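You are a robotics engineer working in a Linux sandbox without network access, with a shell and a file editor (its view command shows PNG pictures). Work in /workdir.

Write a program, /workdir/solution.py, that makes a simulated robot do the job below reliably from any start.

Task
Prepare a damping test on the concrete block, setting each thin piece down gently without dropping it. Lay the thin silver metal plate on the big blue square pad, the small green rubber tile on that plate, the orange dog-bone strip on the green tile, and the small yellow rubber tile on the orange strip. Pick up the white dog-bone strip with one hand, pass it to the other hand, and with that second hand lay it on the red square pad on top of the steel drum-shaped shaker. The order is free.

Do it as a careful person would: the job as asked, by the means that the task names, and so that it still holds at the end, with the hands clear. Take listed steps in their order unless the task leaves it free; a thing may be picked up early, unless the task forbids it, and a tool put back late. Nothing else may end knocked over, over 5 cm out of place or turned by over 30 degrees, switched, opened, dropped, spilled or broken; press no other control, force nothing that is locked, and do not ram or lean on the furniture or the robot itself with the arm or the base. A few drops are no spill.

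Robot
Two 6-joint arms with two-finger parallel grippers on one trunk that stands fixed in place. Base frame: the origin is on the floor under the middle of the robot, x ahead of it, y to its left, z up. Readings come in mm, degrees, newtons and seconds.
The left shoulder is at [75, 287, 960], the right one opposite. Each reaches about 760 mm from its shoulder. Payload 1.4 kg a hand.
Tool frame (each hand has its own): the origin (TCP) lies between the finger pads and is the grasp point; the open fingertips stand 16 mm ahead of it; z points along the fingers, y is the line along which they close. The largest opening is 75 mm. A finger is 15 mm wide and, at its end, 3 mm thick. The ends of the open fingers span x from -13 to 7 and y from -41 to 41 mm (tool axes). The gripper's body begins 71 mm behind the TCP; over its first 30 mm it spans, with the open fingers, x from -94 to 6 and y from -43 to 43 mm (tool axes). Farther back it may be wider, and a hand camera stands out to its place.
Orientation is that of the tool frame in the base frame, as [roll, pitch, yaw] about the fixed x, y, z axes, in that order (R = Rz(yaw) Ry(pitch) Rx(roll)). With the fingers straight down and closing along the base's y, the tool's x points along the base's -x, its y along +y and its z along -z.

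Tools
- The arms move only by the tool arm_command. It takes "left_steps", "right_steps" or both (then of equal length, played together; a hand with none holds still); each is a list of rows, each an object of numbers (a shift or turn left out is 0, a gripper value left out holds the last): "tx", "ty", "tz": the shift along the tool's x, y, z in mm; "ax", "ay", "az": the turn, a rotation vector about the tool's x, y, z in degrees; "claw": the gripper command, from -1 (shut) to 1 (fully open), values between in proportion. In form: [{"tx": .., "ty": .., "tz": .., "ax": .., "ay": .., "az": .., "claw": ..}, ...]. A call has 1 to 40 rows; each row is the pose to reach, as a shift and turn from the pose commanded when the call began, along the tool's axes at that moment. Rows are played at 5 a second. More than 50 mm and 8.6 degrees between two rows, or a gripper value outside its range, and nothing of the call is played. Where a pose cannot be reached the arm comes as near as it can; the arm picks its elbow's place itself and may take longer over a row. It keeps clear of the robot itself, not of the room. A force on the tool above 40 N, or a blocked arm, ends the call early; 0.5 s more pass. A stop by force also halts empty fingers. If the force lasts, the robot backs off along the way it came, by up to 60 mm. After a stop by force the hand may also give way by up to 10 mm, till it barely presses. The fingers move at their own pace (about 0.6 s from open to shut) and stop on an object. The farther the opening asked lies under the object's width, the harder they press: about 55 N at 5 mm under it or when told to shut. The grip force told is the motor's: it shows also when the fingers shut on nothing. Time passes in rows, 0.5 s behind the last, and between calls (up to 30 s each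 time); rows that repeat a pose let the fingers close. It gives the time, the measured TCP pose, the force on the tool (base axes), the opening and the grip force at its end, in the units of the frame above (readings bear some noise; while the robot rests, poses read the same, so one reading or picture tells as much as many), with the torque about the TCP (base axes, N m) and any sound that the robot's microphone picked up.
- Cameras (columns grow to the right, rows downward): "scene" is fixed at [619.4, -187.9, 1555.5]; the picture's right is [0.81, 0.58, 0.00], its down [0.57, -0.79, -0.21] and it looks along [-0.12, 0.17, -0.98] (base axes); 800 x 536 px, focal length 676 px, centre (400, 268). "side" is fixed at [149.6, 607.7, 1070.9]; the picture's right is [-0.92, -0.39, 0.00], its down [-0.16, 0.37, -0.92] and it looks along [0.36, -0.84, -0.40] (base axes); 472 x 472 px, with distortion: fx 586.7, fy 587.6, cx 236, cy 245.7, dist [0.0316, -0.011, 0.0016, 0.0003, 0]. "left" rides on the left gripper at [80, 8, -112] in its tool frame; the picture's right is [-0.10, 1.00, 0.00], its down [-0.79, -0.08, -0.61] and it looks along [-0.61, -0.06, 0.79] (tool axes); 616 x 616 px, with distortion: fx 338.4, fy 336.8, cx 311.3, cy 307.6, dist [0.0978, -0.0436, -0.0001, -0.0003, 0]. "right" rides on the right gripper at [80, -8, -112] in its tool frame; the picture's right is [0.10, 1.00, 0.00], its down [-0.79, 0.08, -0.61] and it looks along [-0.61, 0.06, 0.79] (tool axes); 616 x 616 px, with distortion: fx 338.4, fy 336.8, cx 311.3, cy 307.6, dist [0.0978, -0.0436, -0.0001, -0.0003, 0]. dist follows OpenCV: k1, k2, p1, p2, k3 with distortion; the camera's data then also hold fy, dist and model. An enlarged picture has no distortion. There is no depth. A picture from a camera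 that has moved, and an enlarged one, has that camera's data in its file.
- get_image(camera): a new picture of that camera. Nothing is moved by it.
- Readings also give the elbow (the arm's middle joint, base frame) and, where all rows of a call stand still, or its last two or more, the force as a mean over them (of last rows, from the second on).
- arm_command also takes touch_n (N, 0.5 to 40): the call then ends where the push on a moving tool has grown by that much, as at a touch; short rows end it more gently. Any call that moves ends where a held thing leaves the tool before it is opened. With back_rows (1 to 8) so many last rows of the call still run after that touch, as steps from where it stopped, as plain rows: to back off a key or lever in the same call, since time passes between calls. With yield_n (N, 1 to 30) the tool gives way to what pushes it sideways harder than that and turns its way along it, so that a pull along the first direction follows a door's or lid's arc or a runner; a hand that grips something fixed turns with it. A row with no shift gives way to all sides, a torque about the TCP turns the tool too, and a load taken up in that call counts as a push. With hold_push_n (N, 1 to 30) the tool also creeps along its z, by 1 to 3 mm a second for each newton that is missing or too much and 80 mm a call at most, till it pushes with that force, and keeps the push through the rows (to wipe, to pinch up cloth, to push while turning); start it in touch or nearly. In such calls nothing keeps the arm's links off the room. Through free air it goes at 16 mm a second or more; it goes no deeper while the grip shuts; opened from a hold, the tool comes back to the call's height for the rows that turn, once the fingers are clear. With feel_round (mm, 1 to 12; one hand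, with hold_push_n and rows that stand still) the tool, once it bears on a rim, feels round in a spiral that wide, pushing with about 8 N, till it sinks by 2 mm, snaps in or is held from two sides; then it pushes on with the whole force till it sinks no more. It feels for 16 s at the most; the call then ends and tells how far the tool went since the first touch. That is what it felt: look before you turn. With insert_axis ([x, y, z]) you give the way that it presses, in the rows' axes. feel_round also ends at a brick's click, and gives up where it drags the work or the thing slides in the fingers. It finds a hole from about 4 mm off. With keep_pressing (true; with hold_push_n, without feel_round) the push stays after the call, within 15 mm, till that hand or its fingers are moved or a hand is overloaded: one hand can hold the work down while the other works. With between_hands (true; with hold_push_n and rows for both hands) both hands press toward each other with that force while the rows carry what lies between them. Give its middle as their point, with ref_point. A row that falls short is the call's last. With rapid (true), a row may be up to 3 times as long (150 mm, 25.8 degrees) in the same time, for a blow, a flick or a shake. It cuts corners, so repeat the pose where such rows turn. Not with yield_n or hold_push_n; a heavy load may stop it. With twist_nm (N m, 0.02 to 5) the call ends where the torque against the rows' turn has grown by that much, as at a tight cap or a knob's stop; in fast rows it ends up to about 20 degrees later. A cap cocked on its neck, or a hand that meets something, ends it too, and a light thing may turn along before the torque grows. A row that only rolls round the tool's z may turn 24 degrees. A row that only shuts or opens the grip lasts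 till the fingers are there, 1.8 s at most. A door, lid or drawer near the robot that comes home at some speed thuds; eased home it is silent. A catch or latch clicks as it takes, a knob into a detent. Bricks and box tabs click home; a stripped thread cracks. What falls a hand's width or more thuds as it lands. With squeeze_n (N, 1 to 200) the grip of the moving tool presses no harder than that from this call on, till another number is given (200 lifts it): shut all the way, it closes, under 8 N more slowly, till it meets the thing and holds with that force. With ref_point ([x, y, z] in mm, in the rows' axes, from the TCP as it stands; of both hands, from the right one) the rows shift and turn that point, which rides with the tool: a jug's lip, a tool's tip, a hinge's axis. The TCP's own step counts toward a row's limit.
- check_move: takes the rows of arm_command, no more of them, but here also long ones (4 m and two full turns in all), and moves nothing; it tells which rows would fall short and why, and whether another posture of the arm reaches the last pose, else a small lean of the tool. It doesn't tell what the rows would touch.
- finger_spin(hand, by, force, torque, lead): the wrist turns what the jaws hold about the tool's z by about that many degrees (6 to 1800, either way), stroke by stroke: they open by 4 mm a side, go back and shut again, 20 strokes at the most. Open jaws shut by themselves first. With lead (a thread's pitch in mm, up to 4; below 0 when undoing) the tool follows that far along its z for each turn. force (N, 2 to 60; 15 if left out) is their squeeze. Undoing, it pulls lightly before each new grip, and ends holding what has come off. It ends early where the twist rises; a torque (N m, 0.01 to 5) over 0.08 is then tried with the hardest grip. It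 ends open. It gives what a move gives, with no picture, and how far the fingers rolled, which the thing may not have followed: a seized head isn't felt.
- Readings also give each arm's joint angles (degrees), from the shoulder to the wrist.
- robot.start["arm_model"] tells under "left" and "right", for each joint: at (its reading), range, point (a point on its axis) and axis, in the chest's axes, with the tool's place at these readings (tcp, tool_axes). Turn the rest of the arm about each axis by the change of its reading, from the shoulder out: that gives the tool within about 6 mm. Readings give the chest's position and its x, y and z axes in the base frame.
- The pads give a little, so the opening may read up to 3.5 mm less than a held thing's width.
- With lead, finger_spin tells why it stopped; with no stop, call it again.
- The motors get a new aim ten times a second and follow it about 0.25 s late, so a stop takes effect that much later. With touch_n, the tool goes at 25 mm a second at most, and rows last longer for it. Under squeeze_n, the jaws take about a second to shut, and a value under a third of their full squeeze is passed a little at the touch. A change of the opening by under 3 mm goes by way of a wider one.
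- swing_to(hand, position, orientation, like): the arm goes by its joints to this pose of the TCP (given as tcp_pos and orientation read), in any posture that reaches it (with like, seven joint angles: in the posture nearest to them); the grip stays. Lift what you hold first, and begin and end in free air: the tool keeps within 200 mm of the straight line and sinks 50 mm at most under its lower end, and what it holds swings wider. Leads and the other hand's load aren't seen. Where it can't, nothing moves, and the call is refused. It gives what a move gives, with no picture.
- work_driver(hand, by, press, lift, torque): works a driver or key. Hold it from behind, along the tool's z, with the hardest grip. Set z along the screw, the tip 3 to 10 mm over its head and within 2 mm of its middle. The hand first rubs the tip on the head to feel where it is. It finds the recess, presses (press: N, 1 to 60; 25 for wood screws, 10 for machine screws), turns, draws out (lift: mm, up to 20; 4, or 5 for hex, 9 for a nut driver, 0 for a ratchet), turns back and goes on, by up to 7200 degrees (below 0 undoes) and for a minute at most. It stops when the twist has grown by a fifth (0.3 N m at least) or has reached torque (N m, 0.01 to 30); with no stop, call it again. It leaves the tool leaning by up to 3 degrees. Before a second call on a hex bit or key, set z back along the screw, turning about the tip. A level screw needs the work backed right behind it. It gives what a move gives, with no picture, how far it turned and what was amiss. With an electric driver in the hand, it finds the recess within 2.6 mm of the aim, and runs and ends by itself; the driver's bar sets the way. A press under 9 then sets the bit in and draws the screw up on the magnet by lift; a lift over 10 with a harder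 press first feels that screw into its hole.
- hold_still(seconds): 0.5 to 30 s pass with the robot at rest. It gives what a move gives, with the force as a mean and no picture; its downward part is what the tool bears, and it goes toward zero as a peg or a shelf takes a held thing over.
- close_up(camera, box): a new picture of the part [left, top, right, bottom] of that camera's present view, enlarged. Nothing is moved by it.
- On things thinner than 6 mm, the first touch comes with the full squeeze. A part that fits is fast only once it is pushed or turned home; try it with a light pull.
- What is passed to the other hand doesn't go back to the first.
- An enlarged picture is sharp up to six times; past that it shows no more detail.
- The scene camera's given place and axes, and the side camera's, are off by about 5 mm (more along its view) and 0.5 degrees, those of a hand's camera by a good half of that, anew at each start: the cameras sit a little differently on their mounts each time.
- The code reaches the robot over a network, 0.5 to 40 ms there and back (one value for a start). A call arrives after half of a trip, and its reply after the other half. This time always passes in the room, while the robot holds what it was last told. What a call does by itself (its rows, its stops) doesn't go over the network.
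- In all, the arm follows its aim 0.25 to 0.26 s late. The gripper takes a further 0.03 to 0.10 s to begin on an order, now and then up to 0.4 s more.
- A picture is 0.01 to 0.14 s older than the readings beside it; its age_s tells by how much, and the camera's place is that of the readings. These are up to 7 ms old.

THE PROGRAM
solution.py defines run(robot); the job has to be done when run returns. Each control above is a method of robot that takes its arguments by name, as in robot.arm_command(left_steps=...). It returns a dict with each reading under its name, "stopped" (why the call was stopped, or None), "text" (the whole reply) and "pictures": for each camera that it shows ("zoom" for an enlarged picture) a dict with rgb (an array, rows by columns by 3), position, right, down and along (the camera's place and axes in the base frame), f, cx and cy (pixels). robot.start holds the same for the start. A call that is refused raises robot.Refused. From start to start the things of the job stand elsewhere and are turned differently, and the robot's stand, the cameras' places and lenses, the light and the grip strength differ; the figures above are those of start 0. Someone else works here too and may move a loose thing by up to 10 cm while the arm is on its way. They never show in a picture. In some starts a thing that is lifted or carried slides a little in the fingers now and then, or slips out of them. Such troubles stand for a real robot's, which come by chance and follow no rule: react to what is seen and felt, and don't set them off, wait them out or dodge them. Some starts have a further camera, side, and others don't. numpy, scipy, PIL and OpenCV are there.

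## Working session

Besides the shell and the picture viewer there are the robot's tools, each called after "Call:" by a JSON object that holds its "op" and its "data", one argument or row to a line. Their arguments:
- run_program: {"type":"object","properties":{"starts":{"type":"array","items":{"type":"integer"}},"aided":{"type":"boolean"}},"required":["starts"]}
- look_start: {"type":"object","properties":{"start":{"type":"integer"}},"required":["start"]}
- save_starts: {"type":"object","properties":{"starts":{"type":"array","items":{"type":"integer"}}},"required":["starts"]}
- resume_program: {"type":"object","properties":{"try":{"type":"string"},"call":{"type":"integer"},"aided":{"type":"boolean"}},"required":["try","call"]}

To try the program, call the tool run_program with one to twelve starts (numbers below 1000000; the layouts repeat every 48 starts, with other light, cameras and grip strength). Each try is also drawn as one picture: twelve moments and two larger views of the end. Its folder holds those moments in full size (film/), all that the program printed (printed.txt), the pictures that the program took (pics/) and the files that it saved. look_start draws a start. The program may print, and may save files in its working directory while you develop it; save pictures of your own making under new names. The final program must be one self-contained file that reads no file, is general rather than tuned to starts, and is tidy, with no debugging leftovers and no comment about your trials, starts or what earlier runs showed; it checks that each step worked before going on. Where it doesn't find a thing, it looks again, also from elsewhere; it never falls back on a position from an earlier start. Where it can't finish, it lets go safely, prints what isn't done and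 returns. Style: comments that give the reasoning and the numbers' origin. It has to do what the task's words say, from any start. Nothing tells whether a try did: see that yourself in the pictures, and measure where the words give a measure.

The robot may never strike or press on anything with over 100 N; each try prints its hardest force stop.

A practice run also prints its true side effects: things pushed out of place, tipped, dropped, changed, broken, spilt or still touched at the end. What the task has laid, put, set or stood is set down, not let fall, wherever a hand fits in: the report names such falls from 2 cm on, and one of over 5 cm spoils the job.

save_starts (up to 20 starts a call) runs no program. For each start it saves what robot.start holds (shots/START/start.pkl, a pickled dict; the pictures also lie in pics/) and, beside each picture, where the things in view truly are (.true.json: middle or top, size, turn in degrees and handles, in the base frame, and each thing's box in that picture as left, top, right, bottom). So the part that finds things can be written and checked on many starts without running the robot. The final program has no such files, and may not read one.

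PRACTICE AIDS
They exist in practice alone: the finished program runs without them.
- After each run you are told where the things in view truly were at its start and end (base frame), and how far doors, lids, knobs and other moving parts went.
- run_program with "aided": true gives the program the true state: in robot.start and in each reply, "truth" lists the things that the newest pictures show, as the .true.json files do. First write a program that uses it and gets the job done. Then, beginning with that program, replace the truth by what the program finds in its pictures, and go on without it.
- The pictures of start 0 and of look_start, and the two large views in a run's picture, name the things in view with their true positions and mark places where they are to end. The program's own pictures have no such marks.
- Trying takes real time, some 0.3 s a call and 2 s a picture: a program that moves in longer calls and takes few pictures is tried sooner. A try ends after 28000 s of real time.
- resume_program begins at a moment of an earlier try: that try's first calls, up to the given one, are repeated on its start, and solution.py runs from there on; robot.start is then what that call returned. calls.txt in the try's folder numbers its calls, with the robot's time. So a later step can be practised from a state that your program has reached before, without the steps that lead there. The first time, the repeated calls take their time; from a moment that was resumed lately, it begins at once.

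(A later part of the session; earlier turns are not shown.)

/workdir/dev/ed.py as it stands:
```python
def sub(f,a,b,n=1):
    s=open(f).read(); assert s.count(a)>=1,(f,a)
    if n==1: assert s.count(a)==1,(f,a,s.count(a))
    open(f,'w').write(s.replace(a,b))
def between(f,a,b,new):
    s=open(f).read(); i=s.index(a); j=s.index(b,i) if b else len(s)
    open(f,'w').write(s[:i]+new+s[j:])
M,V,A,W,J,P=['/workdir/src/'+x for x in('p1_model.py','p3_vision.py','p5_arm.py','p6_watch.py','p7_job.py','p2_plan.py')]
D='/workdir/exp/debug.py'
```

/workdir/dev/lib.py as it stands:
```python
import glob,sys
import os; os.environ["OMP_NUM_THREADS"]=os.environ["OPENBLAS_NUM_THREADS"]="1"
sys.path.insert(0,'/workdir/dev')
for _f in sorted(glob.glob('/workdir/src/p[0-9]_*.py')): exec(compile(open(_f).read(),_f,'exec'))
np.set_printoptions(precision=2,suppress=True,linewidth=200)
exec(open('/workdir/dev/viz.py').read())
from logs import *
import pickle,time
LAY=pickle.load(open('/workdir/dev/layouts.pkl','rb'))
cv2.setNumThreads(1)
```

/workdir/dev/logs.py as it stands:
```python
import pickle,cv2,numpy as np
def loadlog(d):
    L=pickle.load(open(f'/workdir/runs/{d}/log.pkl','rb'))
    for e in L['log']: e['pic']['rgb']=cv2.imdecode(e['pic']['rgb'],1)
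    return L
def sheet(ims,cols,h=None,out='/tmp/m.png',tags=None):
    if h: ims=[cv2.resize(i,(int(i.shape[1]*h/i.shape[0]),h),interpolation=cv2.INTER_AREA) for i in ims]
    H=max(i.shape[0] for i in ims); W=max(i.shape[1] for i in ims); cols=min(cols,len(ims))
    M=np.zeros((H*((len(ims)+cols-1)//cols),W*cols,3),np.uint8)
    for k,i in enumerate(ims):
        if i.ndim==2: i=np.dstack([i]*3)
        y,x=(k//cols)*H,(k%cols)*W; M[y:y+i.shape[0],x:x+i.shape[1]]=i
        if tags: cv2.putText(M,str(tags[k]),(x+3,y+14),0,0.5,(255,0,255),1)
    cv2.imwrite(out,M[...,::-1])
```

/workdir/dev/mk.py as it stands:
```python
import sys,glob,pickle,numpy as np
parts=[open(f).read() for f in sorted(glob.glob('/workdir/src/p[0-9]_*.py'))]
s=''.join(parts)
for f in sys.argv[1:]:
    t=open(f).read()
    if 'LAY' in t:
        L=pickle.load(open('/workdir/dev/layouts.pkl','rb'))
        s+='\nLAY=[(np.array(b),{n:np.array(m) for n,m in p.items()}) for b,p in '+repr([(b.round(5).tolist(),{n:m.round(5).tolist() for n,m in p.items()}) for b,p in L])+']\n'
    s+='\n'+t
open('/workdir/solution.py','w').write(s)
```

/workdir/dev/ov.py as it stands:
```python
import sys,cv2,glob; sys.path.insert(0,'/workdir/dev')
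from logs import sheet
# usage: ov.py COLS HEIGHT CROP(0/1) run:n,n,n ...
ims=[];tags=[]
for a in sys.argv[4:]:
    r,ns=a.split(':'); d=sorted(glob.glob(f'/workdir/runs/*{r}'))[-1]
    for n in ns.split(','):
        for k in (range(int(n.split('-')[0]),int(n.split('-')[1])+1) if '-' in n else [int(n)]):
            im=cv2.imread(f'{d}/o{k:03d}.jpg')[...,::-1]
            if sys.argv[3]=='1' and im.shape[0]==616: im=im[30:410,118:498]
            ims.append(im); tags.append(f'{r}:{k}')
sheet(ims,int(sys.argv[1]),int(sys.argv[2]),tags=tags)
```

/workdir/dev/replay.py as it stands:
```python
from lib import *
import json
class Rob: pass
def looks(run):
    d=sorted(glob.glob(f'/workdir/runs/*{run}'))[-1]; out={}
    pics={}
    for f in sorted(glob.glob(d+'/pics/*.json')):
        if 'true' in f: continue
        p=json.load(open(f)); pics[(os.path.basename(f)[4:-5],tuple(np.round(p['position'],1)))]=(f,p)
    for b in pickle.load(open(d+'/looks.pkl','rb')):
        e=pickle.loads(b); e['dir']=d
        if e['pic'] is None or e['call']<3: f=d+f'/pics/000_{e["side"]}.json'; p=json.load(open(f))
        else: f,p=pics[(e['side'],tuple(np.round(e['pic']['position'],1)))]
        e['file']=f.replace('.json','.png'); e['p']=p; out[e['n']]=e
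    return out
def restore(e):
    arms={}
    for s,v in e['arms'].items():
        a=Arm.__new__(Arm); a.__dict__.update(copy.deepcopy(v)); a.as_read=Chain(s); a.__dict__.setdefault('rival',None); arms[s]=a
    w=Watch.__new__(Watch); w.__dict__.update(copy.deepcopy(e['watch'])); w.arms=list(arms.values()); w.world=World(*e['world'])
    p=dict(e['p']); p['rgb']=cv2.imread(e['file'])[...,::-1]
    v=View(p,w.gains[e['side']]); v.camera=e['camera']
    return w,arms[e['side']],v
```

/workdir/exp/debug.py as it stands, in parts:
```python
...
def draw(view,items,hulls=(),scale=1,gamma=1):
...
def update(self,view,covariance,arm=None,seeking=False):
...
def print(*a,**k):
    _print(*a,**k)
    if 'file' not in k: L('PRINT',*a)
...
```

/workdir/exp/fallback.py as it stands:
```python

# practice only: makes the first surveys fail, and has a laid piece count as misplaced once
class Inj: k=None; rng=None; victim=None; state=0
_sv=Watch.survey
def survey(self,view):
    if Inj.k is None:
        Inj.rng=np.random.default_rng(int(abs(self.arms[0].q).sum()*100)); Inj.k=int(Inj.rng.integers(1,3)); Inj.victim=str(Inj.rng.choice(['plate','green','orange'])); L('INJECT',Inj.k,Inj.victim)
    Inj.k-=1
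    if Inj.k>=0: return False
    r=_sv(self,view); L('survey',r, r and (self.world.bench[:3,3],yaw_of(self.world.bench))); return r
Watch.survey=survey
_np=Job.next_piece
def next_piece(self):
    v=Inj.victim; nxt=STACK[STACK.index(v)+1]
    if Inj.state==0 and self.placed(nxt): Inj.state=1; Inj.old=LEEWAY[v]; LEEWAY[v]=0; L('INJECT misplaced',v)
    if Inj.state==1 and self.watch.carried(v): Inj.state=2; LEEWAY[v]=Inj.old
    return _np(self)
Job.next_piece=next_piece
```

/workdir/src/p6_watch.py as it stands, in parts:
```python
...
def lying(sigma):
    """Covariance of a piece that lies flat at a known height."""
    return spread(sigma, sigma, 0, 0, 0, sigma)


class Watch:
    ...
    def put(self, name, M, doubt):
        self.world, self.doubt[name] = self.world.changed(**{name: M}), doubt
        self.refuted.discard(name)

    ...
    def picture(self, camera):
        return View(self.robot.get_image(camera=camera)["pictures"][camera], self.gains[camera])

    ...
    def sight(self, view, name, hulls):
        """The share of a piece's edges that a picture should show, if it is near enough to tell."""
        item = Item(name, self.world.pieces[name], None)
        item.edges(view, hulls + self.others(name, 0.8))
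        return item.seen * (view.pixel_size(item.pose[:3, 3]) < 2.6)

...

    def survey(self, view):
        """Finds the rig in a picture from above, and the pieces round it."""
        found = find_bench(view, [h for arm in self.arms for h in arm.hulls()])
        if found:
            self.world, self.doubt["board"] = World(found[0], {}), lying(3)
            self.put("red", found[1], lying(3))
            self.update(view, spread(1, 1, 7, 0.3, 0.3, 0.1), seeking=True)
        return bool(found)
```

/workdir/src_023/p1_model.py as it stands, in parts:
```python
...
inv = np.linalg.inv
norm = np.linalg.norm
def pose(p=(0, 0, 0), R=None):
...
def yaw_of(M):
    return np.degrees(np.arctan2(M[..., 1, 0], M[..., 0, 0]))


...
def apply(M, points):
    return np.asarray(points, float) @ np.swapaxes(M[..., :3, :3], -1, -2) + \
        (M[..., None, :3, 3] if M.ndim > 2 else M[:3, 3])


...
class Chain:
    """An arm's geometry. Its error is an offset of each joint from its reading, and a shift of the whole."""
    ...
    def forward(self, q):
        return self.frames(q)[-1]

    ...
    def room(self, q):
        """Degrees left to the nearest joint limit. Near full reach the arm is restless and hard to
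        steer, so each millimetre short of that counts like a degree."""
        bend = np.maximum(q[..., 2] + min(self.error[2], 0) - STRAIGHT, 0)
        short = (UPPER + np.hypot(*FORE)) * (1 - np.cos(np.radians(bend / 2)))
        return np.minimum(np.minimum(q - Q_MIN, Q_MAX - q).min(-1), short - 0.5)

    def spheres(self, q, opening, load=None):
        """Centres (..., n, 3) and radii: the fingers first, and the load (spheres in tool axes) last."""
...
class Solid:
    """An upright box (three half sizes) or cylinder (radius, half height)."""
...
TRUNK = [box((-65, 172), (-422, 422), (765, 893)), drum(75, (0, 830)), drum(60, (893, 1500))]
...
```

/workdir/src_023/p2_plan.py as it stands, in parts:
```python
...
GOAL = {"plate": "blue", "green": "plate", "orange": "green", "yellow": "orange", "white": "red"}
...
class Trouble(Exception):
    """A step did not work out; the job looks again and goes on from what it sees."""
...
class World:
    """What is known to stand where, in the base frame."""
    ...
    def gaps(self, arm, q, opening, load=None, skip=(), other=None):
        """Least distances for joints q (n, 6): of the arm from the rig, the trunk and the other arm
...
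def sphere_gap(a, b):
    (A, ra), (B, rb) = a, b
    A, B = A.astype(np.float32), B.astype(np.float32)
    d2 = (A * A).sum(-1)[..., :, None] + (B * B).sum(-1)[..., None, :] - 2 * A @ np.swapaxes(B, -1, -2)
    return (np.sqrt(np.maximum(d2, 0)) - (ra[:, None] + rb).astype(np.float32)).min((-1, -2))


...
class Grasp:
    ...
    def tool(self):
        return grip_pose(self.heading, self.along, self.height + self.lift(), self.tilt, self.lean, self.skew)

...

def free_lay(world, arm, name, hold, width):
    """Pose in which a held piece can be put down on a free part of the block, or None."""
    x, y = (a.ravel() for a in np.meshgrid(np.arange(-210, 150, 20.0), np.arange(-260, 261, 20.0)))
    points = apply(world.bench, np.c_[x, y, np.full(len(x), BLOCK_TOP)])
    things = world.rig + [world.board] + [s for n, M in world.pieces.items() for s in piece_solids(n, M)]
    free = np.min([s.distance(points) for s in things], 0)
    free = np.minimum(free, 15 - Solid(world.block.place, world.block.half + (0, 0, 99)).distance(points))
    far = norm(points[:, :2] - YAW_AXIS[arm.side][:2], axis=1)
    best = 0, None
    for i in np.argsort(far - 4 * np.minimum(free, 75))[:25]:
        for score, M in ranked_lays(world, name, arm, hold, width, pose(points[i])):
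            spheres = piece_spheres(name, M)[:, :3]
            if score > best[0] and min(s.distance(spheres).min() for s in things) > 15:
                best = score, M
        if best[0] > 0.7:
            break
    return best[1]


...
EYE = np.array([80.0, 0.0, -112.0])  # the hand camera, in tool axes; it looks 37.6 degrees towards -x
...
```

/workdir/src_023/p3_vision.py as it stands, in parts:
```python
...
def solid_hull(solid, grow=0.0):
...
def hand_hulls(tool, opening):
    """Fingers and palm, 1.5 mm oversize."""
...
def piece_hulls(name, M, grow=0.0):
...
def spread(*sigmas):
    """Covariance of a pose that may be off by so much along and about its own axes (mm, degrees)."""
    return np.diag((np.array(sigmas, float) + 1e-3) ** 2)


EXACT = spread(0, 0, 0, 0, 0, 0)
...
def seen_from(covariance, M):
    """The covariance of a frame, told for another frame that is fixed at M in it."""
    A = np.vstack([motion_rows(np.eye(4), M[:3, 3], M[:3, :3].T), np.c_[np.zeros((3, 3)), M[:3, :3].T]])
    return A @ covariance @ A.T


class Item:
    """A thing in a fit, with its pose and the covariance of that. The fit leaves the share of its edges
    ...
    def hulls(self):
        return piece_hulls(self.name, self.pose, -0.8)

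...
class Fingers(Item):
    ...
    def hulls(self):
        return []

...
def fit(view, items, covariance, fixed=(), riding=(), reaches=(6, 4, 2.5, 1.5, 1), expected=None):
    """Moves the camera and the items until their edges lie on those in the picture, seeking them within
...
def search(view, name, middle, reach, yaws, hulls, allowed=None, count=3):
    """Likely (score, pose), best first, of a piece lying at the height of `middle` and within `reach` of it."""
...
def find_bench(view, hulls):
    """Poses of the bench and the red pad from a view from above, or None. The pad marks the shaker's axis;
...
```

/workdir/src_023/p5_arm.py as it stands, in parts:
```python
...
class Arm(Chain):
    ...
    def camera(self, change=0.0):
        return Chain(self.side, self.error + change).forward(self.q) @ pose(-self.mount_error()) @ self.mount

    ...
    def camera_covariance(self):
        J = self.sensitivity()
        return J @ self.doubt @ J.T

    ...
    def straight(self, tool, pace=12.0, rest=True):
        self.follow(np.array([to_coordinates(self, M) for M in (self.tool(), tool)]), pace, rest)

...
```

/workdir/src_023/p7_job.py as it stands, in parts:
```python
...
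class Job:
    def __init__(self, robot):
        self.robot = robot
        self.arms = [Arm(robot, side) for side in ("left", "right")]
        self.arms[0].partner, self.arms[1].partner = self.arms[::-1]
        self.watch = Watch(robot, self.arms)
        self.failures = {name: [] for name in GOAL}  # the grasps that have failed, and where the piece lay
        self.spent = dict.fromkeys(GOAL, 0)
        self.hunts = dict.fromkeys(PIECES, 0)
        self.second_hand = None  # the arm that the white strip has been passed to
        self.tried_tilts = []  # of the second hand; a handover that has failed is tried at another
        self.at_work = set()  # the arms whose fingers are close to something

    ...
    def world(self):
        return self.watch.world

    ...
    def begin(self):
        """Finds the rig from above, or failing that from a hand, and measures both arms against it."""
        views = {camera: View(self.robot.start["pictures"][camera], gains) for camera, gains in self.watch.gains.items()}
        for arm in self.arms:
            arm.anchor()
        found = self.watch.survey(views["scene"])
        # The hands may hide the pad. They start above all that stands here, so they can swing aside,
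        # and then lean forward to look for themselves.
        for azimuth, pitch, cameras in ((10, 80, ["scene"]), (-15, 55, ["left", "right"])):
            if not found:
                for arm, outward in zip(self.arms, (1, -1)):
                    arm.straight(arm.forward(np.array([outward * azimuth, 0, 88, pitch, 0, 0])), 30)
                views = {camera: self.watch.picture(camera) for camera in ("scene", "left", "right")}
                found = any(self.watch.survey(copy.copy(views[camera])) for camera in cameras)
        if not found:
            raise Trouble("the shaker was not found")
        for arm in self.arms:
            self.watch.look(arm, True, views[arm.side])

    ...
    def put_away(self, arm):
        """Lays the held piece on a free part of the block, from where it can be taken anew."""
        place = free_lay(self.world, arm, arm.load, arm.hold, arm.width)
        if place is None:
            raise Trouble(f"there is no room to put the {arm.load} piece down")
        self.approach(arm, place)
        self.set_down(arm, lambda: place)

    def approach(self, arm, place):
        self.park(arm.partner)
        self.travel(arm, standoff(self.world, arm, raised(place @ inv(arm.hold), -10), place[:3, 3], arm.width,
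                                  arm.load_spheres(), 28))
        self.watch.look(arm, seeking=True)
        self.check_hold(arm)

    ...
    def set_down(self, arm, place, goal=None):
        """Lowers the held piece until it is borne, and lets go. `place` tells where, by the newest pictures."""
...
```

```bash
cd /workdir/dev && python3 - <<'E'
from ed import *
between(W,'    def survey(self, view):',None,'''    def survey(self, view, arm=None):
        """Finds the rig in a picture from above, and the pieces round it. All paths are planned by the rig's
        heading, so the board's edges must bear that out."""
        found = find_bench(view, [h for other in self.arms if other is not arm for h in other.hulls()] +
                           (hand_hulls(arm.tool(), arm.opening) if arm else []))
        if not found:
            return False
        self.world, self.doubt["board"] = World(found[0], {}), lying(6 if arm else 3)
        self.put("red", found[1], self.doubt["board"])
        self.update(view, arm.camera_covariance() if arm else spread(1, 1, 7, 0.3, 0.3, 0.1), arm, seeking=True)
        return "board" in self.confirmed
''')
between(J,'        # The hands may hide the pad.','        if not found:\n            raise Trouble("the shaker','''        # The hands may hide the pad. They start above all that stands here, so they can swing aside,
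        # and then reach forward, high up, to look for themselves.
        for joints, lookers in (((10, 0, 88, 80), [None]), ((-20, 20, 50, 85), self.arms)):
            if not found:
                for arm, outward in zip(self.arms, (1, -1)):
                    arm.straight(arm.forward(np.r_[outward * joints[0], joints[1:], 0, 0]), 30)
                views = {camera: self.watch.picture(camera) for camera in ("scene", "left", "right")}
                found = any(self.watch.survey(copy.copy(views[arm.side if arm else "scene"]), arm) for arm in lookers)
''')
sub(J,'''        place = free_lay(self.world, arm, arm.load, arm.hold, arm.width)
        if place is None:
            raise Trouble(f"there is no room to put the {arm.load} piece down")
        self.approach(arm, place)
        self.set_down(arm, lambda: place)
''','''        place = free_lay(self.world, arm, arm.load, arm.hold, arm.width, self.bad_spots)
        if place is None:
            raise Trouble(f"there is no room to put the {arm.load} piece down")
        self.bad_spots.append(Solid(place, (20, 20)))  # until it has worked
        self.approach(arm, place)
        self.set_down(arm, lambda: place)
        self.bad_spots.pop()
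''')
sub(J,'''        self.spent = dict.fromkeys(GOAL, 0)
''','''        self.bad_spots = []  # where putting a piece down has failed
        self.spent = dict.fromkeys(GOAL, 0)
''')
sub(P,'def free_lay(world, arm, name, hold, width):','def free_lay(world, arm, name, hold, width, shunned):')
sub(P,'things = world.rig + [world.board] + [s for','things = world.rig + [world.board] + shunned + [s for')
sub('/workdir/exp/fallback.py','def survey(self,view):','def survey(self,view,arm=None):')
sub('/workdir/exp/fallback.py','_sv(self,view)','_sv(self,view,arm)')
sub('/workdir/exp/fallback.py','Inj.k=int(Inj.rng.integers(1,3))','Inj.k=2')
E
cat > /tmp/q.py <<'E'
from lib import *
np.set_printoptions(precision=0)
for s,o in (('left',1),('right',-1)):
    c=Chain(s); q=np.array([-20*o,20,50,85,0,0.]); T=c.forward(q); print(T[:3,3],apply(T,EYE),c.room(q))
a,b=[Chain(s).spheres(np.array([-20*o,20,50,85,0,0.]),75) for s,o in (('left',1),('right',-1))]
print(sphere_gap(a,b))
print([min(World(B,{}).gaps(Chain(s),np.array([[-20*o,20,50,85,0,0.]]),75)[0][0] for s,o in (('left',1),('right',-1))) for B,P in LAY[:48:4]])
E
cp /tmp/q.py q.py && python3 q.py; cd .. && python3 dev/mk.py exp/debug.py exp/fallback.py && python3 -c "import solution"
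```

```text
[ 419.  169. 1112.] [ 306.  210. 1180.] 3.0
[ 419. -169. 1112.] [ 306. -210. 1180.] 3.0
184.78288
[np.float64(99.0), np.float64(91.54868491333427), np.float64(91.54868491333427), np.float64(99.0), np.float64(99.0), np.float64(91.54868491333427), np.float64(99.0), np.float64(99.0), np.float64(99.0), np.float64(99.0), np.float64(91.54868491333427), np.float64(91.54868491333427)]
```

Call:
{"op": "run_program", "data": {
  "starts": [120,123,126,135,138]
}}

```text
start 120: the program ran to its end; ended at 440 s after 236 calls; force stops 0; side effects: none; picture: runs/028_start120/film.png
truly, at the start (base frame, mm): shim middle [445.0, -188.0, 551.0], turned 72.0 degrees; impact pad middle [397.0, -37.0, 560.0], turned 77.0 degrees; rubber sample middle [447.0, 59.0, 558.0], turned 21.0 degrees; tensile coupon middle [597.0, 24.0, 553.0], turned 5.0 degrees; tensile coupon middle [560.0, 94.0, 553.0], turned 15.0 degrees; impact pad middle [620.0, -170.0, 896.0], turned -90.0 degrees; rubber sample middle [485.0, -25.0, 580.0], turned -90.0 degrees; specimen shaker table middle [623.0, -174.0, 868.0], slid to -0.0 (shut -5.0, open 5.0)
truly, at the end (base frame, mm): shim middle [400.0, -33.0, 571.0], turned 41.0 degrees; impact pad middle [395.0, -34.0, 560.0], turned 77.0 degrees; rubber sample middle [400.0, -33.0, 580.0], turned -39.0 degrees; tensile coupon middle [403.0, -33.0, 591.0], turned 41.0 degrees; tensile coupon middle [625.0, -169.0, 909.0], turned -170.0 degrees; impact pad middle [620.0, -170.0, 896.0], turned -90.0 degrees; rubber sample middle [402.0, -34.0, 602.0], turned -139.0 degrees; specimen shaker table middle [623.0, -174.0, 868.0], slid to -0.0 (shut -5.0, open 5.0); sweep controller power switch middle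 [402.0, -506.0, 616.0], turned to -0.0 degrees (shut 0.0, open 44.0); right wing middle [728.0, 468.0, 979.0], turned to 0.0 degrees (shut -5.0, open 5.0); sweep controller level dial middle [407.0, -580.0, 619.0], turned to 0.0 degrees (shut 0.0, open 100.0)
truly, parts that move: specimen shaker table slides from -5 (shut) to 5 (open) mm: -0 at the start, -0.2 to -0 on the way, -0 at the end; right wing turns from -5 (shut) to 5 (open) degrees: 0 at the start, 0 to 0 on the way, 0 at the end; sweep controller power switch turns from 0 (shut) to 44 (open) degrees: -0 at the start, -0 to -0 on the way, -0 at the end; sweep controller level dial turns from 0 (shut) to 100 (open) degrees: 0 at the start, 0 to 0 on the way, 0 at the end; grey cooling blower speed dial turns from 0 (shut) to 100 (open) degrees: 0 at the start, 0 to 0 on the way, 0 at the end; aircraft propeller turns from 0 (shut) to 360 (open) degrees: -0 at the start, -0 to -0 on the way, -0 at the end
Done: the stack stands on the blue pad and the white strip lies on the red pad.
calls 236 looks 75 cpu 100

start 123: the program ran to its end; ended at 459 s after 244 calls; force stops 0; side effects: none; picture: runs/028_start123/film.png
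truly, at the start (base frame, mm): shim middle [473.0, -209.0, 551.0], turned -84.0 degrees; impact pad middle [399.0, -15.0, 560.0], turned 99.0 degrees; rubber sample middle [410.0, 85.0, 558.0], turned -104.0 degrees; tensile coupon middle [541.0, 80.0, 553.0], turned 174.0 degrees; tensile coupon middle [597.0, 143.0, 553.0], turned -9.0 degrees; impact pad middle [620.0, -120.0, 896.0], turned -90.0 degrees; rubber sample middle [485.0, 25.0, 580.0], turned -90.0 degrees; specimen shaker table middle [623.0, -124.0, 868.0], slid to -0.0 (shut -5.0, open 5.0)
truly, at the end (base frame, mm): shim middle [399.0, -16.0, 571.0], turned -52.0 degrees; impact pad middle [399.0, -15.0, 560.0], turned 99.0 degrees; rubber sample middle [400.0, -15.0, 580.0], turned 139.0 degrees; tensile coupon middle [402.0, -14.0, 591.0], turned -142.0 degrees; tensile coupon middle [622.0, -120.0, 909.0], turned -172.0 degrees; impact pad middle [620.0, -120.0, 896.0], turned -90.0 degrees; rubber sample middle [403.0, -13.0, 602.0], turned -142.0 degrees; sweep controller power switch middle [402.0, -456.0, 616.0], turned to -0.0 degrees (shut 0.0, open 44.0); sweep controller level dial middle [407.0, -530.0, 619.0], turned to 0.0 degrees (shut 0.0, open 100.0); right wing middle [728.0, 518.0, 979.0], turned to 0.0 degrees (shut -5.0, open 5.0); specimen shaker table middle [623.0, -124.0, 868.0], slid to -0.0 (shut -5.0, open 5.0); sweep controller start button middle [412.0, -604.0, 617.0], slid to -0.0 (shut 0.0, open 3.0)
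truly, parts that move: specimen shaker table slides from -5 (shut) to 5 (open) mm: -0 at the start, -0 to -0 on the way, -0 at the end; right wing turns from -5 (shut) to 5 (open) degrees: 0 at the start, 0 to 0 on the way, 0 at the end; sweep controller power switch turns from 0 (shut) to 44 (open) degrees: -0 at the start, -0 to -0 on the way, -0 at the end; sweep controller level dial turns from 0 (shut) to 100 (open) degrees: 0 at the start, 0 to 0 on the way, 0 at the end; sweep controller start button slides from 0 (shut) to 3 (open) mm: -0 at the start, -0 to -0 on the way, -0 at the end; grey cooling blower speed dial turns from 0 (shut) to 100 (open) degrees: 0 at the start, 0 to 0 on the way, 0 at the end
Setback: the green piece is gone from its place.
Done: the stack stands on the blue pad and the white strip lies on the red pad.
calls 244 looks 79 cpu 101

start 126: the program ran to its end; ended at 439 s after 235 calls; force stops 0; side effects: none; picture: runs/028_start126/film.png
truly, at the start (base frame, mm): shim middle [359.0, -60.0, 551.0], turned 157.0 degrees; impact pad middle [351.0, 52.0, 560.0], turned -129.0 degrees; rubber sample middle [347.0, 189.0, 558.0], turned -160.0 degrees; tensile coupon middle [500.0, 135.0, 553.0], turned 0.0 degrees; tensile coupon middle [478.0, 198.0, 553.0], turned 157.0 degrees; impact pad middle [570.0, -70.0, 896.0], turned -90.0 degrees; rubber sample middle [435.0, 75.0, 580.0], turned -90.0 degrees; specimen shaker table middle [573.0, -74.0, 868.0], slid to -0.0 (shut -5.0, open 5.0)
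truly, at the end (base frame, mm): shim middle [353.0, 52.0, 571.0], turned 49.0 degrees; impact pad middle [351.0, 52.0, 560.0], turned -129.0 degrees; rubber sample middle [354.0, 53.0, 580.0], turned 138.0 degrees; tensile coupon middle [356.0, 51.0, 591.0], turned -42.0 degrees; tensile coupon middle [572.0, -70.0, 909.0], turned 8.0 degrees; impact pad middle [570.0, -70.0, 896.0], turned -90.0 degrees; rubber sample middle [357.0, 52.0, 602.0], turned -128.0 degrees; sweep controller power switch middle [352.0, -406.0, 616.0], turned to -0.0 degrees (shut 0.0, open 44.0); right wing middle [678.0, 569.0, 979.0], turned to 0.0 degrees (shut -5.0, open 5.0); sweep controller level dial middle [357.0, -480.0, 619.0], turned to 0.0 degrees (shut 0.0, open 100.0); sweep controller start button middle [362.0, -554.0, 617.0], slid to -0.0 (shut 0.0, open 3.0); specimen shaker table middle [573.0, -74.0, 868.0], slid to -0.0 (shut -5.0, open 5.0)
truly, parts that move: specimen shaker table slides from -5 (shut) to 5 (open) mm: -0 at the start, -0.2 to -0 on the way, -0 at the end; right wing turns from -5 (shut) to 5 (open) degrees: 0 at the start, 0 to 0 on the way, 0 at the end; sweep controller power switch turns from 0 (shut) to 44 (open) degrees: -0 at the start, -0 to -0 on the way, -0 at the end; sweep controller level dial turns from 0 (shut) to 100 (open) degrees: 0 at the start, 0 to 0 on the way, 0 at the end; right aileron turns from -20 (shut) to 20 (open) degrees: -0 at the start, -0 to -0 on the way, -0 at the end; sweep controller start button slides from 0 (shut) to 3 (open) mm: -0 at the start, -0 to -0 on the way, -0 at the end; grey cooling blower speed dial turns from 0 (shut) to 100 (open) degrees: 0 at the start, 0 to 0 on the way, 0 at the end
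Done: the stack stands on the blue pad and the white strip lies on the red pad.
calls 235 looks 79 cpu 113

start 135: the program ran to its end; ended at 436 s after 224 calls; force stops 0; side effects: none; picture: runs/028_start135/film.png
truly, at the start (base frame, mm): shim middle [520.0, -174.0, 551.0], turned -29.0 degrees; impact pad middle [430.0, -76.0, 560.0], turned 22.0 degrees; rubber sample middle [390.0, 21.0, 558.0], turned 121.0 degrees; tensile coupon middle [545.0, 168.0, 553.0], turned -125.0 degrees; tensile coupon middle [489.0, 205.0, 553.0], turned -115.0 degrees; impact pad middle [665.0, 0.0, 896.0], turned -45.0 degrees; rubber sample middle [467.0, 7.0, 580.0], turned -45.0 degrees; right wing middle [289.0, 528.0, 979.0], turned to 0.0 degrees (shut -5.0, open 5.0); right aileron middle [587.0, 419.0, 966.0], turned to -0.0 degrees (shut -20.0, open 20.0); specimen shaker table middle [670.0, -1.0, 868.0], slid to -0.0 (shut -5.0, open 5.0)
truly, at the end (base frame, mm): shim middle [430.0, -77.0, 571.0], turned -9.0 degrees; impact pad middle [430.0, -76.0, 560.0], turned 22.0 degrees; rubber sample middle [430.0, -78.0, 580.0], turned 32.0 degrees; tensile coupon middle [430.0, -78.0, 591.0], turned -149.0 degrees; tensile coupon middle [659.0, -2.0, 909.0], turned 31.0 degrees; impact pad middle [665.0, 0.0, 896.0], turned -45.0 degrees; rubber sample middle [429.0, -79.0, 602.0], turned -59.0 degrees; right wing middle [289.0, 528.0, 979.0], turned to 0.0 degrees (shut -5.0, open 5.0); right aileron middle [587.0, 419.0, 966.0], turned to -0.0 degrees (shut -20.0, open 20.0); specimen shaker table middle [670.0, -1.0, 868.0], slid to -0.0 (shut -5.0, open 5.0)
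truly, parts that move: right wing turns from -5 (shut) to 5 (open) degrees: 0 at the start, 0 to 0 on the way, 0 at the end; right aileron turns from -20 (shut) to 20 (open) degrees: -0 at the start, -0 to -0 on the way, -0 at the end; specimen shaker table slides from -5 (shut) to 5 (open) mm: -0 at the start, -0.1 to -0 on the way, -0 at the end; grey cooling blower speed dial turns from 0 (shut) to 100 (open) degrees: 0 at the start, 0 to 0 on the way, 0 at the end; sweep controller power switch turns from 0 (shut) to 44 (open) degrees: -0 at the start, -0 to -0 on the way, -0 at the end; sweep controller level dial turns from 0 (shut) to 100 (open) degrees: 0 at the start, 0 to 0 on the way, 0 at the end
Done: the stack stands on the blue pad and the white strip lies on the red pad.
calls 224 looks 76 cpu 115

start 138: the program ran to its end; ended at 759 s after 348 calls; force stops 0; side effects: none; picture: runs/028_start138/film.png
truly, at the start (base frame, mm): shim middle [497.0, -105.0, 551.0], turned -66.0 degrees; impact pad middle [405.0, -47.0, 560.0], turned 33.0 degrees; rubber sample middle [349.0, 57.0, 558.0], turned -72.0 degrees; tensile coupon middle [478.0, 130.0, 553.0], turned -134.0 degrees; tensile coupon middle [489.0, 217.0, 553.0], turned -133.0 degrees; impact pad middle [665.0, 0.0, 896.0], turned -45.0 degrees; rubber sample middle [467.0, 7.0, 580.0], turned -45.0 degrees; right wing middle [289.0, 528.0, 979.0], turned to 0.0 degrees (shut -5.0, open 5.0); right aileron middle [586.0, 419.0, 966.0], turned to -0.0 degrees (shut -20.0, open 20.0); specimen shaker table middle [670.0, 0.0, 868.0], slid to -0.0 (shut -5.0, open 5.0)
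truly, at the end (base frame, mm): shim middle [408.0, -45.0, 571.0], turned 91.0 degrees; impact pad middle [406.0, -47.0, 560.0], turned 33.0 degrees; rubber sample middle [408.0, -47.0, 580.0], turned -49.0 degrees; tensile coupon middle [408.0, -45.0, 591.0], turned -138.0 degrees; tensile coupon middle [566.0, -174.0, 553.0], turned 14.0 degrees; impact pad middle [665.0, 0.0, 896.0], turned -45.0 degrees; rubber sample middle [408.0, -46.0, 602.0], turned -139.0 degrees; right wing middle [289.0, 528.0, 979.0], turned to 0.0 degrees (shut -5.0, open 5.0); specimen shaker table middle [670.0, 0.0, 868.0], slid to -0.0 (shut -5.0, open 5.0)
truly, parts that move: right wing turns from -5 (shut) to 5 (open) degrees: 0 at the start, 0 to 0 on the way, 0 at the end; right aileron turns from -20 (shut) to 20 (open) degrees: -0 at the start, -0 to -0 on the way, -0 at the end; specimen shaker table slides from -5 (shut) to 5 (open) mm: -0 at the start, -0 to -0 on the way, -0 at the end; grey cooling blower speed dial turns from 0 (shut) to 100 (open) degrees: 0 at the start, 0 to 0 on the way, 0 at the end; sweep controller power switch turns from 0 (shut) to 44 (open) degrees: -0 at the start, -0 to -0 on the way, -0 at the end; sweep controller level dial turns from 0 (shut) to 100 (open) degrees: 0 at the start, 0 to 0 on the way, 0 at the end
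Setback: the red piece was not found.
Setback: the red piece was not found.
Setback: the red piece was not found.
Setback: the red piece was not found.
Setback: the red piece was not found.
Setback: the red piece was not found.
Setback: the red piece was not found.
Setback: the red piece was not found.
Setback: the red piece was not found.
Setback: the red piece was not found.
Setback: the red piece was not found.
Setback: the red piece was not found.
Not done: the white piece does not lie on the red one.
calls 348 looks 141 cpu 236
```

```bash
cd /workdir && for s in 120 123 126 135 138; do grep -h -E "survey" runs/028_start$s/trace.txt | tr '\n' ' '; echo; done; python3 dev/an.py 028 | cut -c1-900; grep -n -B14 -A3 "LOST red" runs/028_start138/trace.txt | cut -c1-300
```

```text
[ 12  14.7] survey True (array([ 621.3, -185. ,    0. ]), np.float64(1.208257913955822)) 
[ 12  14.3] survey True (array([ 654. , -129.8,    0. ]), np.float64(4.489762411011686)) 
[ 12  14.6] survey False False [ 12  14.6] survey True (array([578.8, -51.1,   0. ]), np.float64(4.501927488724936)) 
[ 12  13.5] survey False False [ 12  13.5] survey True (array([662.9, -12.8,  -0. ]), np.float64(46.197258348187646)) 
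[ 12  13.2] survey True (array([659.6, -11. ,   0. ]), np.float64(43.18516852320489)) 
028_start120 wL-47/40 H1.0/z625/-48/35 pR0/35 gL0/15 oL-16/30/l-8 yL-7/50 yL0/15 oR-47/15 yR0/20
      look0S ye->new | look0S or->new | look0S wh->new | look0S pl->new | look2S gr->new | @12 hunt blue | look3S bl->new | @65 pick-pl grip r 0 -> 28.6 59.6N moved[2.7 1.8 0.3] | @113 pick-or borne True calls3 miss[-0.8 -0.1 -1.1] F[-8.   4.3   | @153 clear_away yellow | @164 put_away yellow left | @189 pick-or borne False calls5 miss[  0.3   1.1 -10.3] F[-4.  -4
028_start123 wL-47/40 H1.0/z625/-48/35 pR0/45 gL0/15 gL0/15 oL-47/15 yL0/50/k-10 yL0/15 oR-47/15 yR0/25
      look0S ye->new | look0S or->new | look0S wh->new | look0S pl->new | @12 hunt blue | look3S bl->new | look3S gr->new | @86 T: the green piece is gone from its place | look28S gr->74mm,-6d | @153 lay-ye path least6 0.4s kind0 ends6,35 | @167 clear_away yellow | @177 put_away yellow left | @200 pick-or borne False calls5 miss[  1.2   0.8 -10.1] F[-0.5 -0 | @228 pick-ye grip r 0 -> 42.7 57.9N moved[1.6 1.7 3. ] | @237 lay-ye borne True calls3 miss[ 1.5  2.2 -1.1] F[-4.3 -3.7  
028_start126 wL-47/40 H1.0/z625/-48/35 pR0/0/k-10 gL0/15 oL-47/15 oL-47/15 gR0/15 oL-47/15 yL-7/45/k-10
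      look1S ye->new | look1S or->new | look1S wh->new | @12 hunt blue | look4S bl->new | look4S gr->new | look4S pl->new | @27 pick-wh grip l 0 -> 22.8 60.2N moved[ 3.2 -1.6  0.4] | @130 clear_away orange | @142 pick-or borne False calls5 miss[ -1.1  -0.7 -10.2] F[-1.1  0 | @147 put_away orange left | @219 lay-ye path least6 0.4s kind0 ends6,33
028_start135 wL-47/30 H0.8/z625/-54/45 pR0/5 gR0/15 oL-16/20/l-16 yL-7/50 yL0/15 oR-47/15 yR0/15
      look0S bl->new | look0S pl->new | look1S ye->new | look1S or->new | look1S wh->new | look2S ye->43mm,-1d | look2S bl->new | look2S pl->new | @12 hunt green | look4S ye->42mm,2d | look4S bl->46mm,3d | look4S pl->56mm,2d | look4S gr->new | @27 pick-wh grip l 0 -> 22.7 52.2N moved[ 3.3 -1.2  0.2] | @63 pick-pl borne True calls3 miss[-0.2 -0.5 -1.2] F[2.3 0.6 1.9 | @74 lay-pl borne True calls3 miss[-0.5 -1.  -1. ] F[-4.  -2.7   | @96 lay-gr borne True calls3 miss[-1.3 -1.4 -1. ] F[-2.9 -1.9   | @109 pick-or borne True calls3 miss[-0.7  1.2 -1. ] F[-5.1  1.8   | @111 pick-or grip l 0 -> 6.8 51.6N moved[2.8 0.  1.1] | @135 lay-ye path least5 0.6s kind0 ends5,35 | @147 lay-ye grip l 54 -> 54.0 0.1N moved[ 1.3 -2.   2. ] | @149 clear_away yellow | @159 put_away yellow left | @183 pick-or borne False calls5 miss[ -0.5  -0.9 -10.2] F[-2.1 -0
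028_start138 wL-47/30 H0.8/z625/-54/45 pR0/0 gR0/15 oR-47/25 oL16/15 yL0/50/k-10 yL0/15 oR-47/15 yR0/15
      look0S pl->new | look2S ye->new | look2S or->new | look2S wh->new | @12 hunt blue | look3S bl->new | look3S gr->new | @25 pick-wh grip l 0 -> 23.0 56.6N moved[ 3.1 -1.   0.7] | look13S LOST red dho | @44 hunt red | @52 T: the red piece was not found | @52 hunt red | @61 T: the red piece was not found | @61 hunt red | @70 T: the red piece was not found | @70 hunt red | @79 T: the red piece was not found | @79 hunt red | @88 T: the red piece was not found | @88 hunt red | @97 T: the red piece was not found | @97 hunt red | @106 T: the red piece was not found | @106 hunt red | @115 T: the red piece was not found | @115 hunt red | @124 T: the red piece was not found | @124 hunt red | @133 T: the red piece was not found | @133 hunt red | @142 T: the red piece was not found | @142 hunt red | @151 T: the red piece was not found | @151 put_away white right | @159 put_-wh borne True calls2 
39-[ 33  80.2] look10  r ye0.9/1.0 or0.9/1.0 bl1.0/0.8 gr1.0/1.0 wh1.0/0.9 bo0.9/0.2 tip[369.5 -29.7 632. ] d[-2.9  4.1  3.8  0.   0.1 -0.2] 0.5s
40-[ 34  82.5]   move r len6 miss[-0.8  0.4 -0.1][0.1 0.2 0. ] F[0.6 1.1 0. ] w44.0
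41-[ 35  84.7]   move r len18 miss[1.1 0.1 0.6][ 0.2 -0.3 -0.2] F[ 0.1 -0.3 -1.1] w44.0
42-[ 36  84.7] look11  r pl0.6/0.1 ye0.9/1.0 or0.9/0.9 bl1.0/0.8 gr1.0/1.0 wh0.8/0.8 bo0.9/0.2 tip[376.4 -23.1 617.8] d[ 1.1 -0.9  0.   0.1  0.1  0. ] 0.4s
43-[ 37  86.9]   move r len2 miss[ 1.3  0.3 -0.3][ 0.1 -0.2 -0.1] F[0.7 0.4 0. ] w44.0
44-[ 38  88.0]   grip r 0 -> 22.7 56.6N moved[-1.3 -0.4 -0.4]
45-[ 39  89.1]   grip l 40 -> 39.8 0.1N moved[-0.4  0.  -0.3]
46-[ 40  91.4]   move l len45 miss[-1.1  0.3 -2.1][ 0.1  0.1 -0.1] F[ 2.3 -1.4 -1.4] w39.8
47-[ 40  91.4]   path least35 0.0s kind0 ends35,53
48-[ 41  96.4]   move l len358 miss[-1.7  0.8  0.5][0.  0.  0.1] F[-2.6  1.3 -0.6] w39.8
49-[ 42  96.4] look12S r pl0.9/0.1 ye0.9/1.0 or0.9/0.9 bl1.0/0.8 gr1.0/1.0 bo0.8/0.2 *wh0.8/0.7 tip[374.6 -22.3 617.4] d[-0.4 -0.  -0.1  0.1 -0.  -0.1] dhold[ 1.  -0.  -0.1  0.  -0.1  0.1] off[-267.5   43.5 -284.6] lev[-2.3 -3.8] 0.8s
50-[ 42  96.4] == lay white right
51-[ 42  96.4]   path least29 1.1s kind1 ends46,30
52-[ 43 104.9]   move r len563 miss[-1.7 -0.9 -1.8][0.2 0.4 0.1] F[-4.4 -1.8 -2.1] w22.7
53:[ 44 104.9] look13S r *wh0.9/0.7 tip[599.4 -45.2 932.6] d[-0. -0. -0.  0. -0.  0.] LOST red dhold[-0.9 -0.  -0.6  0.1 -0.2  0.1] 0.8s
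54-[ 44 104.9] == hunt red
55-[ 45 104.9] look14S - pl0.9/1.0 ye1.0/0.6 bl0.9/0.8 bo0.9/0.4 0.8s
56-[ 46 104.9] look15S - pl0.9/1.0 ye0.8/1.0 or0.9/0.9 bl1.0/1.0 gr1.0/1.0 bo0.9/0.4 or->[473.2 135.8 550. ][-1.5  3.3  0.  -0.  -0.   1.2] 1.3s
```

```bash
cd /workdir && python3 dev/ov.py 2 500 0 028_start138:13,14; grep -n -E "look(0|1|2|3|4|13|14)S" runs/028_start138/trace.txt | cut -c1-420; cat dev/rp.py
```

```text
6:[ 12  13.2] look0S l re1.0/0.9 pl1.0/1.0 bo1.0/0.4 tip[ 416.3  170.9 1093.5] d[ 2.9 -0.1 -1.6  1.   0.3 -0.8] re->[653.2 -12.5 886. ][-3.6  1.6 -0.   0.  -0.   0.4] pl->[ 479.5 -102.4  550. ] 6.1s
8:[ 12  13.2] look1S l re0.9/1.0 pl1.0/1.0 bo1.0/0.4 tip[ 416.1  171.4 1093. ] d[-0.1  0.5  0.2  0.  -0.1 -0.1] 4.6s
9:[ 12  13.2] look2S r re0.8/1.0 ye1.0/0.7 or1.0/1.0 wh1.0/1.0 bo0.9/0.5 tip[ 404.6 -173.2 1093.8] d[12.9  2.1 -6.8  0.9  0.3 -0.7] ye->[456.7  10.2 572. ] or->[476.1 132.8 550. ] wh->[492.1 218.5 550. ] 4.9s
15:[ 15  36.4] look3S - re1.0/1.0 pl1.0/1.0 ye1.0/1.0 or1.0/1.0 wh1.0/1.0 bl0.9/1.0 gr1.0/1.0 bo0.8/0.5 re->[656.8 -12.2 886. ][ 2.6 -1.9 -0.   0.   0.   0.4] wh->[489.6 219.  550. ][-1.5  2.   0.   0.  -0.   0.4] bl->[393.2 -40.9 550. ] gr->[342.3  66.7 550. ] 3.1s
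19:[ 17  47.8] look4S l or1.0/0.8 wh1.0/1.0 bo1.0/0.2 tip[459.6 189.8 592. ] d[-9.   0.9  3.4  1.2 -0.6 -0.9] 1.0s
53:[ 44 104.9] look13S r *wh0.9/0.7 tip[599.4 -45.2 932.6] d[-0. -0. -0.  0. -0.  0.] LOST red dhold[-0.9 -0.  -0.6  0.1 -0.2  0.1] 0.8s
55:[ 45 104.9] look14S - pl0.9/1.0 ye1.0/0.6 bl0.9/0.8 bo0.9/0.4 0.8s
from replay import *
# usage: rp.py COLS HEIGHT CROP run:n,n,a-b ...
ims=[];tags=[]
for a in sys.argv[4:]:
    r,ns=a.split(':'); E=looks(r)
    for n in ns.split(','):
      for k in (range(int(n.split('-')[0]),int(n.split('-')[1])+1) if '-' in n else [int(n)]):
        if k not in E: continue
        e=E[k]; w,arm,v=restore(e); before=arm.tool(); P0=dict(w.world.pieces); h0=arm.hold if arm.load else None; t0=time.time()
        items=w.update(v,e['cov'],arm,e['seeking'])
        s=f'{r}:{k}{"S" if e["seeking"] else " "} '+' '.join(f'{i.name[:2]}{i.support:.1f}/{i.seen:.1f}' for i in items if i.seen>.1)+f' d{untwist(inv(before@pose(TIP))@arm.tool()@pose(TIP)).round(1)}'
        for n,M in w.world.pieces.items():
            d=untwist(inv(P0[n])@M) if n in P0 else None
            if d is None or norm(d)>2.5: s+=f' {n[:2]}->{M[:3,3].round(1)}'+('' if d is None else f'{d.round(1)}')
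        s+=''.join(f' LOST {n}' for n in P0 if n not in w.world.pieces)
        if h0 is not None: s+=f' dhold{untwist(inv(h0)@arm.hold).round(1)}'
        print(s,'%.1fs'%(time.time()-t0))
        im=draw(v,items,[solid_hull(s,1) for s in w.world.rig]+[h for o in w.arms if o is not arm for h in o.hulls()]+hand_hulls(arm.tool(),arm.opening))
        if sys.argv[3]=='1': im=im[30:410,118:498]
        if sys.argv[3]=='2': im=im[160:360,208:408]
        ims.append(im); tags.append(f'{r}:{k}')
sheet(ims,int(sys.argv[1]),int(sys.argv[2]),tags=tags)
```

View /tmp/m.png

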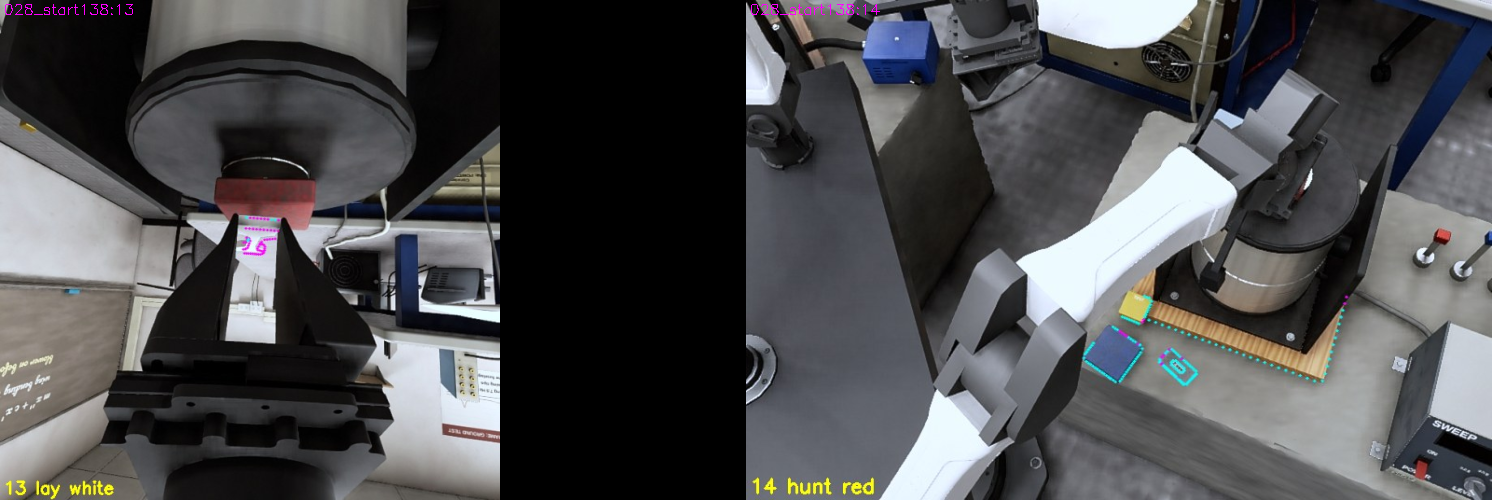

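```bash
cd /workdir/dev && cat replay.py && cat > t_red.py <<'E'
from replay import *
import replay
r,k=sys.argv[1],int(sys.argv[2]); e=looks(r)[k]; w,arm,v=restore(e)
M=w.world.pieces['red']; print('red',M[:3,3],yaw_of(M),'cam',v.camera[:3,3],'sd',np.sqrt(np.diag(e['cov'])))
hulls=[solid_hull(s,1) for s in w.world.rig+TRUNK]+hand_hulls(arm.tool(),arm.opening)+piece_hulls('white',arm.tool()@arm.hold,1)
print('sight',w.sight(v,'red',hulls),'elev',np.degrees(np.arcsin((v.camera[2,3]-M[2,3])/norm(v.camera[:3,3]-M[:3,3]))))
reach=30+norm(M[:3,3]-v.camera[:3,3])/12
ims=[draw(v,[Item('red',M,None)],hulls)]
for score,N in search(v,'red',M[:3,3],reach,yaw_of(M)+np.arange(-12,13,6),hulls):
    item,trial=Item('red',N,spread(6,6,0,0,0,8)),copy.copy(v)
    rise=max(5,norm(N[:3,3]-v.camera[:3,3])/50)
    fit(trial,[item],seen_from(spread(0,0,rise,2,2,0),inv(N)@v.camera),hulls,reaches=(5,3,1.5,1))
    print(score,N[:3,3],item.pose[:3,3],item.support,item.seen); ims.append(draw(trial,[item],hulls))
sheet([i[130:380,180:460] for i in ims],2,450)
E
python3 t_red.py 028_start138 13
```

```text
from lib import *
import json
class Rob: pass
def looks(run):
    d=sorted(glob.glob(f'/workdir/runs/*{run}'))[-1]; out={}
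    pics={}
    for f in sorted(glob.glob(d+'/pics/*.json')):
        if 'true' in f: continue
        p=json.load(open(f)); pics[(os.path.basename(f)[4:-5],tuple(np.round(p['position'],1)))]=(f,p)
    for b in pickle.load(open(d+'/looks.pkl','rb')):
        e=pickle.loads(b); e['dir']=d
        if e['pic'] is None or e['call']<3: f=d+f'/pics/000_{e["side"]}.json'; p=json.load(open(f))
        else: f,p=pics[(e['side'],tuple(np.round(e['pic']['position'],1)))]
        e['file']=f.replace('.json','.png'); e['p']=p; out[e['n']]=e
    return out
def restore(e):
    arms={}
    for s,v in e['arms'].items():
        a=Arm.__new__(Arm); a.__dict__.update(copy.deepcopy(v)); a.as_read=Chain(s); a.__dict__.setdefault('rival',None); arms[s]=a
    w=Watch.__new__(Watch); w.__dict__.update(copy.deepcopy(e['watch'])); w.arms=list(arms.values()); w.world=World(*e['world'])
    p=dict(e['p']); p['rgb']=cv2.imread(e['file'])[...,::-1]
    v=View(p,w.gains[e['side']]); v.camera=e['camera']
    return w,arms[e['side']],vTraceback (most recent call last):
  File "/workdir/dev/t_red.py", line 3, in <module>
    r,k=sys.argv[1],int(sys.argv[2]); e=looks(r)[k]; w,arm,v=restore(e)
                                        ~~~~~^^^
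  File "/workdir/dev/replay.py", line 13, in looks
    else: f,p=pics[(e['side'],tuple(np.round(e['pic']['position'],1)))]
              ~~~~^^^^^^^^^^^^^^^^^^^^^^^^^^^^^^^^^^^^^^^^^^^^^^^^^^^^^
KeyError: ('left', (np.float64(309.6), np.float64(-218.2), np.float64(1177.9)))
```

View /tmp/m.png

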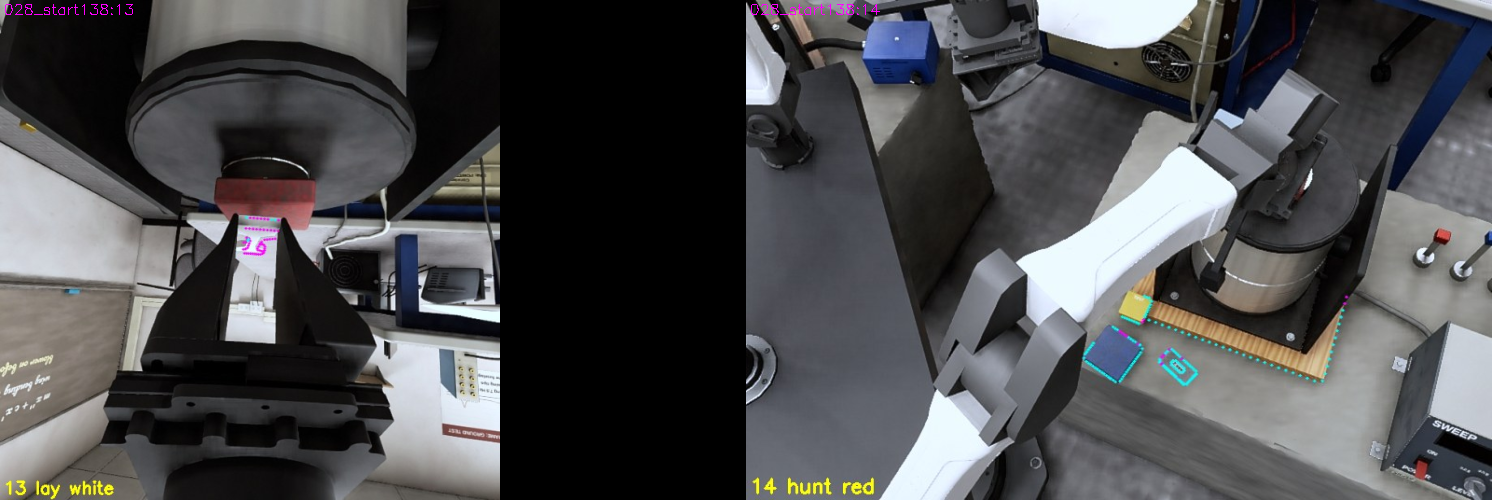

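```bash
cd /workdir/dev && python3 - <<'E'
from ed import *
sub('replay.py',"        else: f,p=pics[(e['side'],tuple(np.round(e['pic']['position'],1)))]","        elif (e['side'],tuple(np.round(e['pic']['position'],1))) not in pics: continue\n        else: f,p=pics[(e['side'],tuple(np.round(e['pic']['position'],1)))]")
sub('replay.py',"w.arms=list(arms.values());","w.arms=list(arms.values()); w.doubt.setdefault('board',EXACT);")
E
python3 t_red.py 028_start138 13
```

```text
red [656.79 -12.17 886.  ] 41.834684017721486 cam [ 476.94 -128.47  972.19] sd [3.84 4.58 5.11 0.99 0.41 0.41]
sight 0.6822429906542056 elev 21.920577682614386
0.605272650718689 [653.79  -1.67 886.  ] [657.02  -5.46 886.  ] 0.267407089471817 0.6633663366336634
0.4066741168498993 [634.29 -10.67 886.  ] [634.68 -10.72 886.  ] 0.07277465611696243 0.8269230769230769
```

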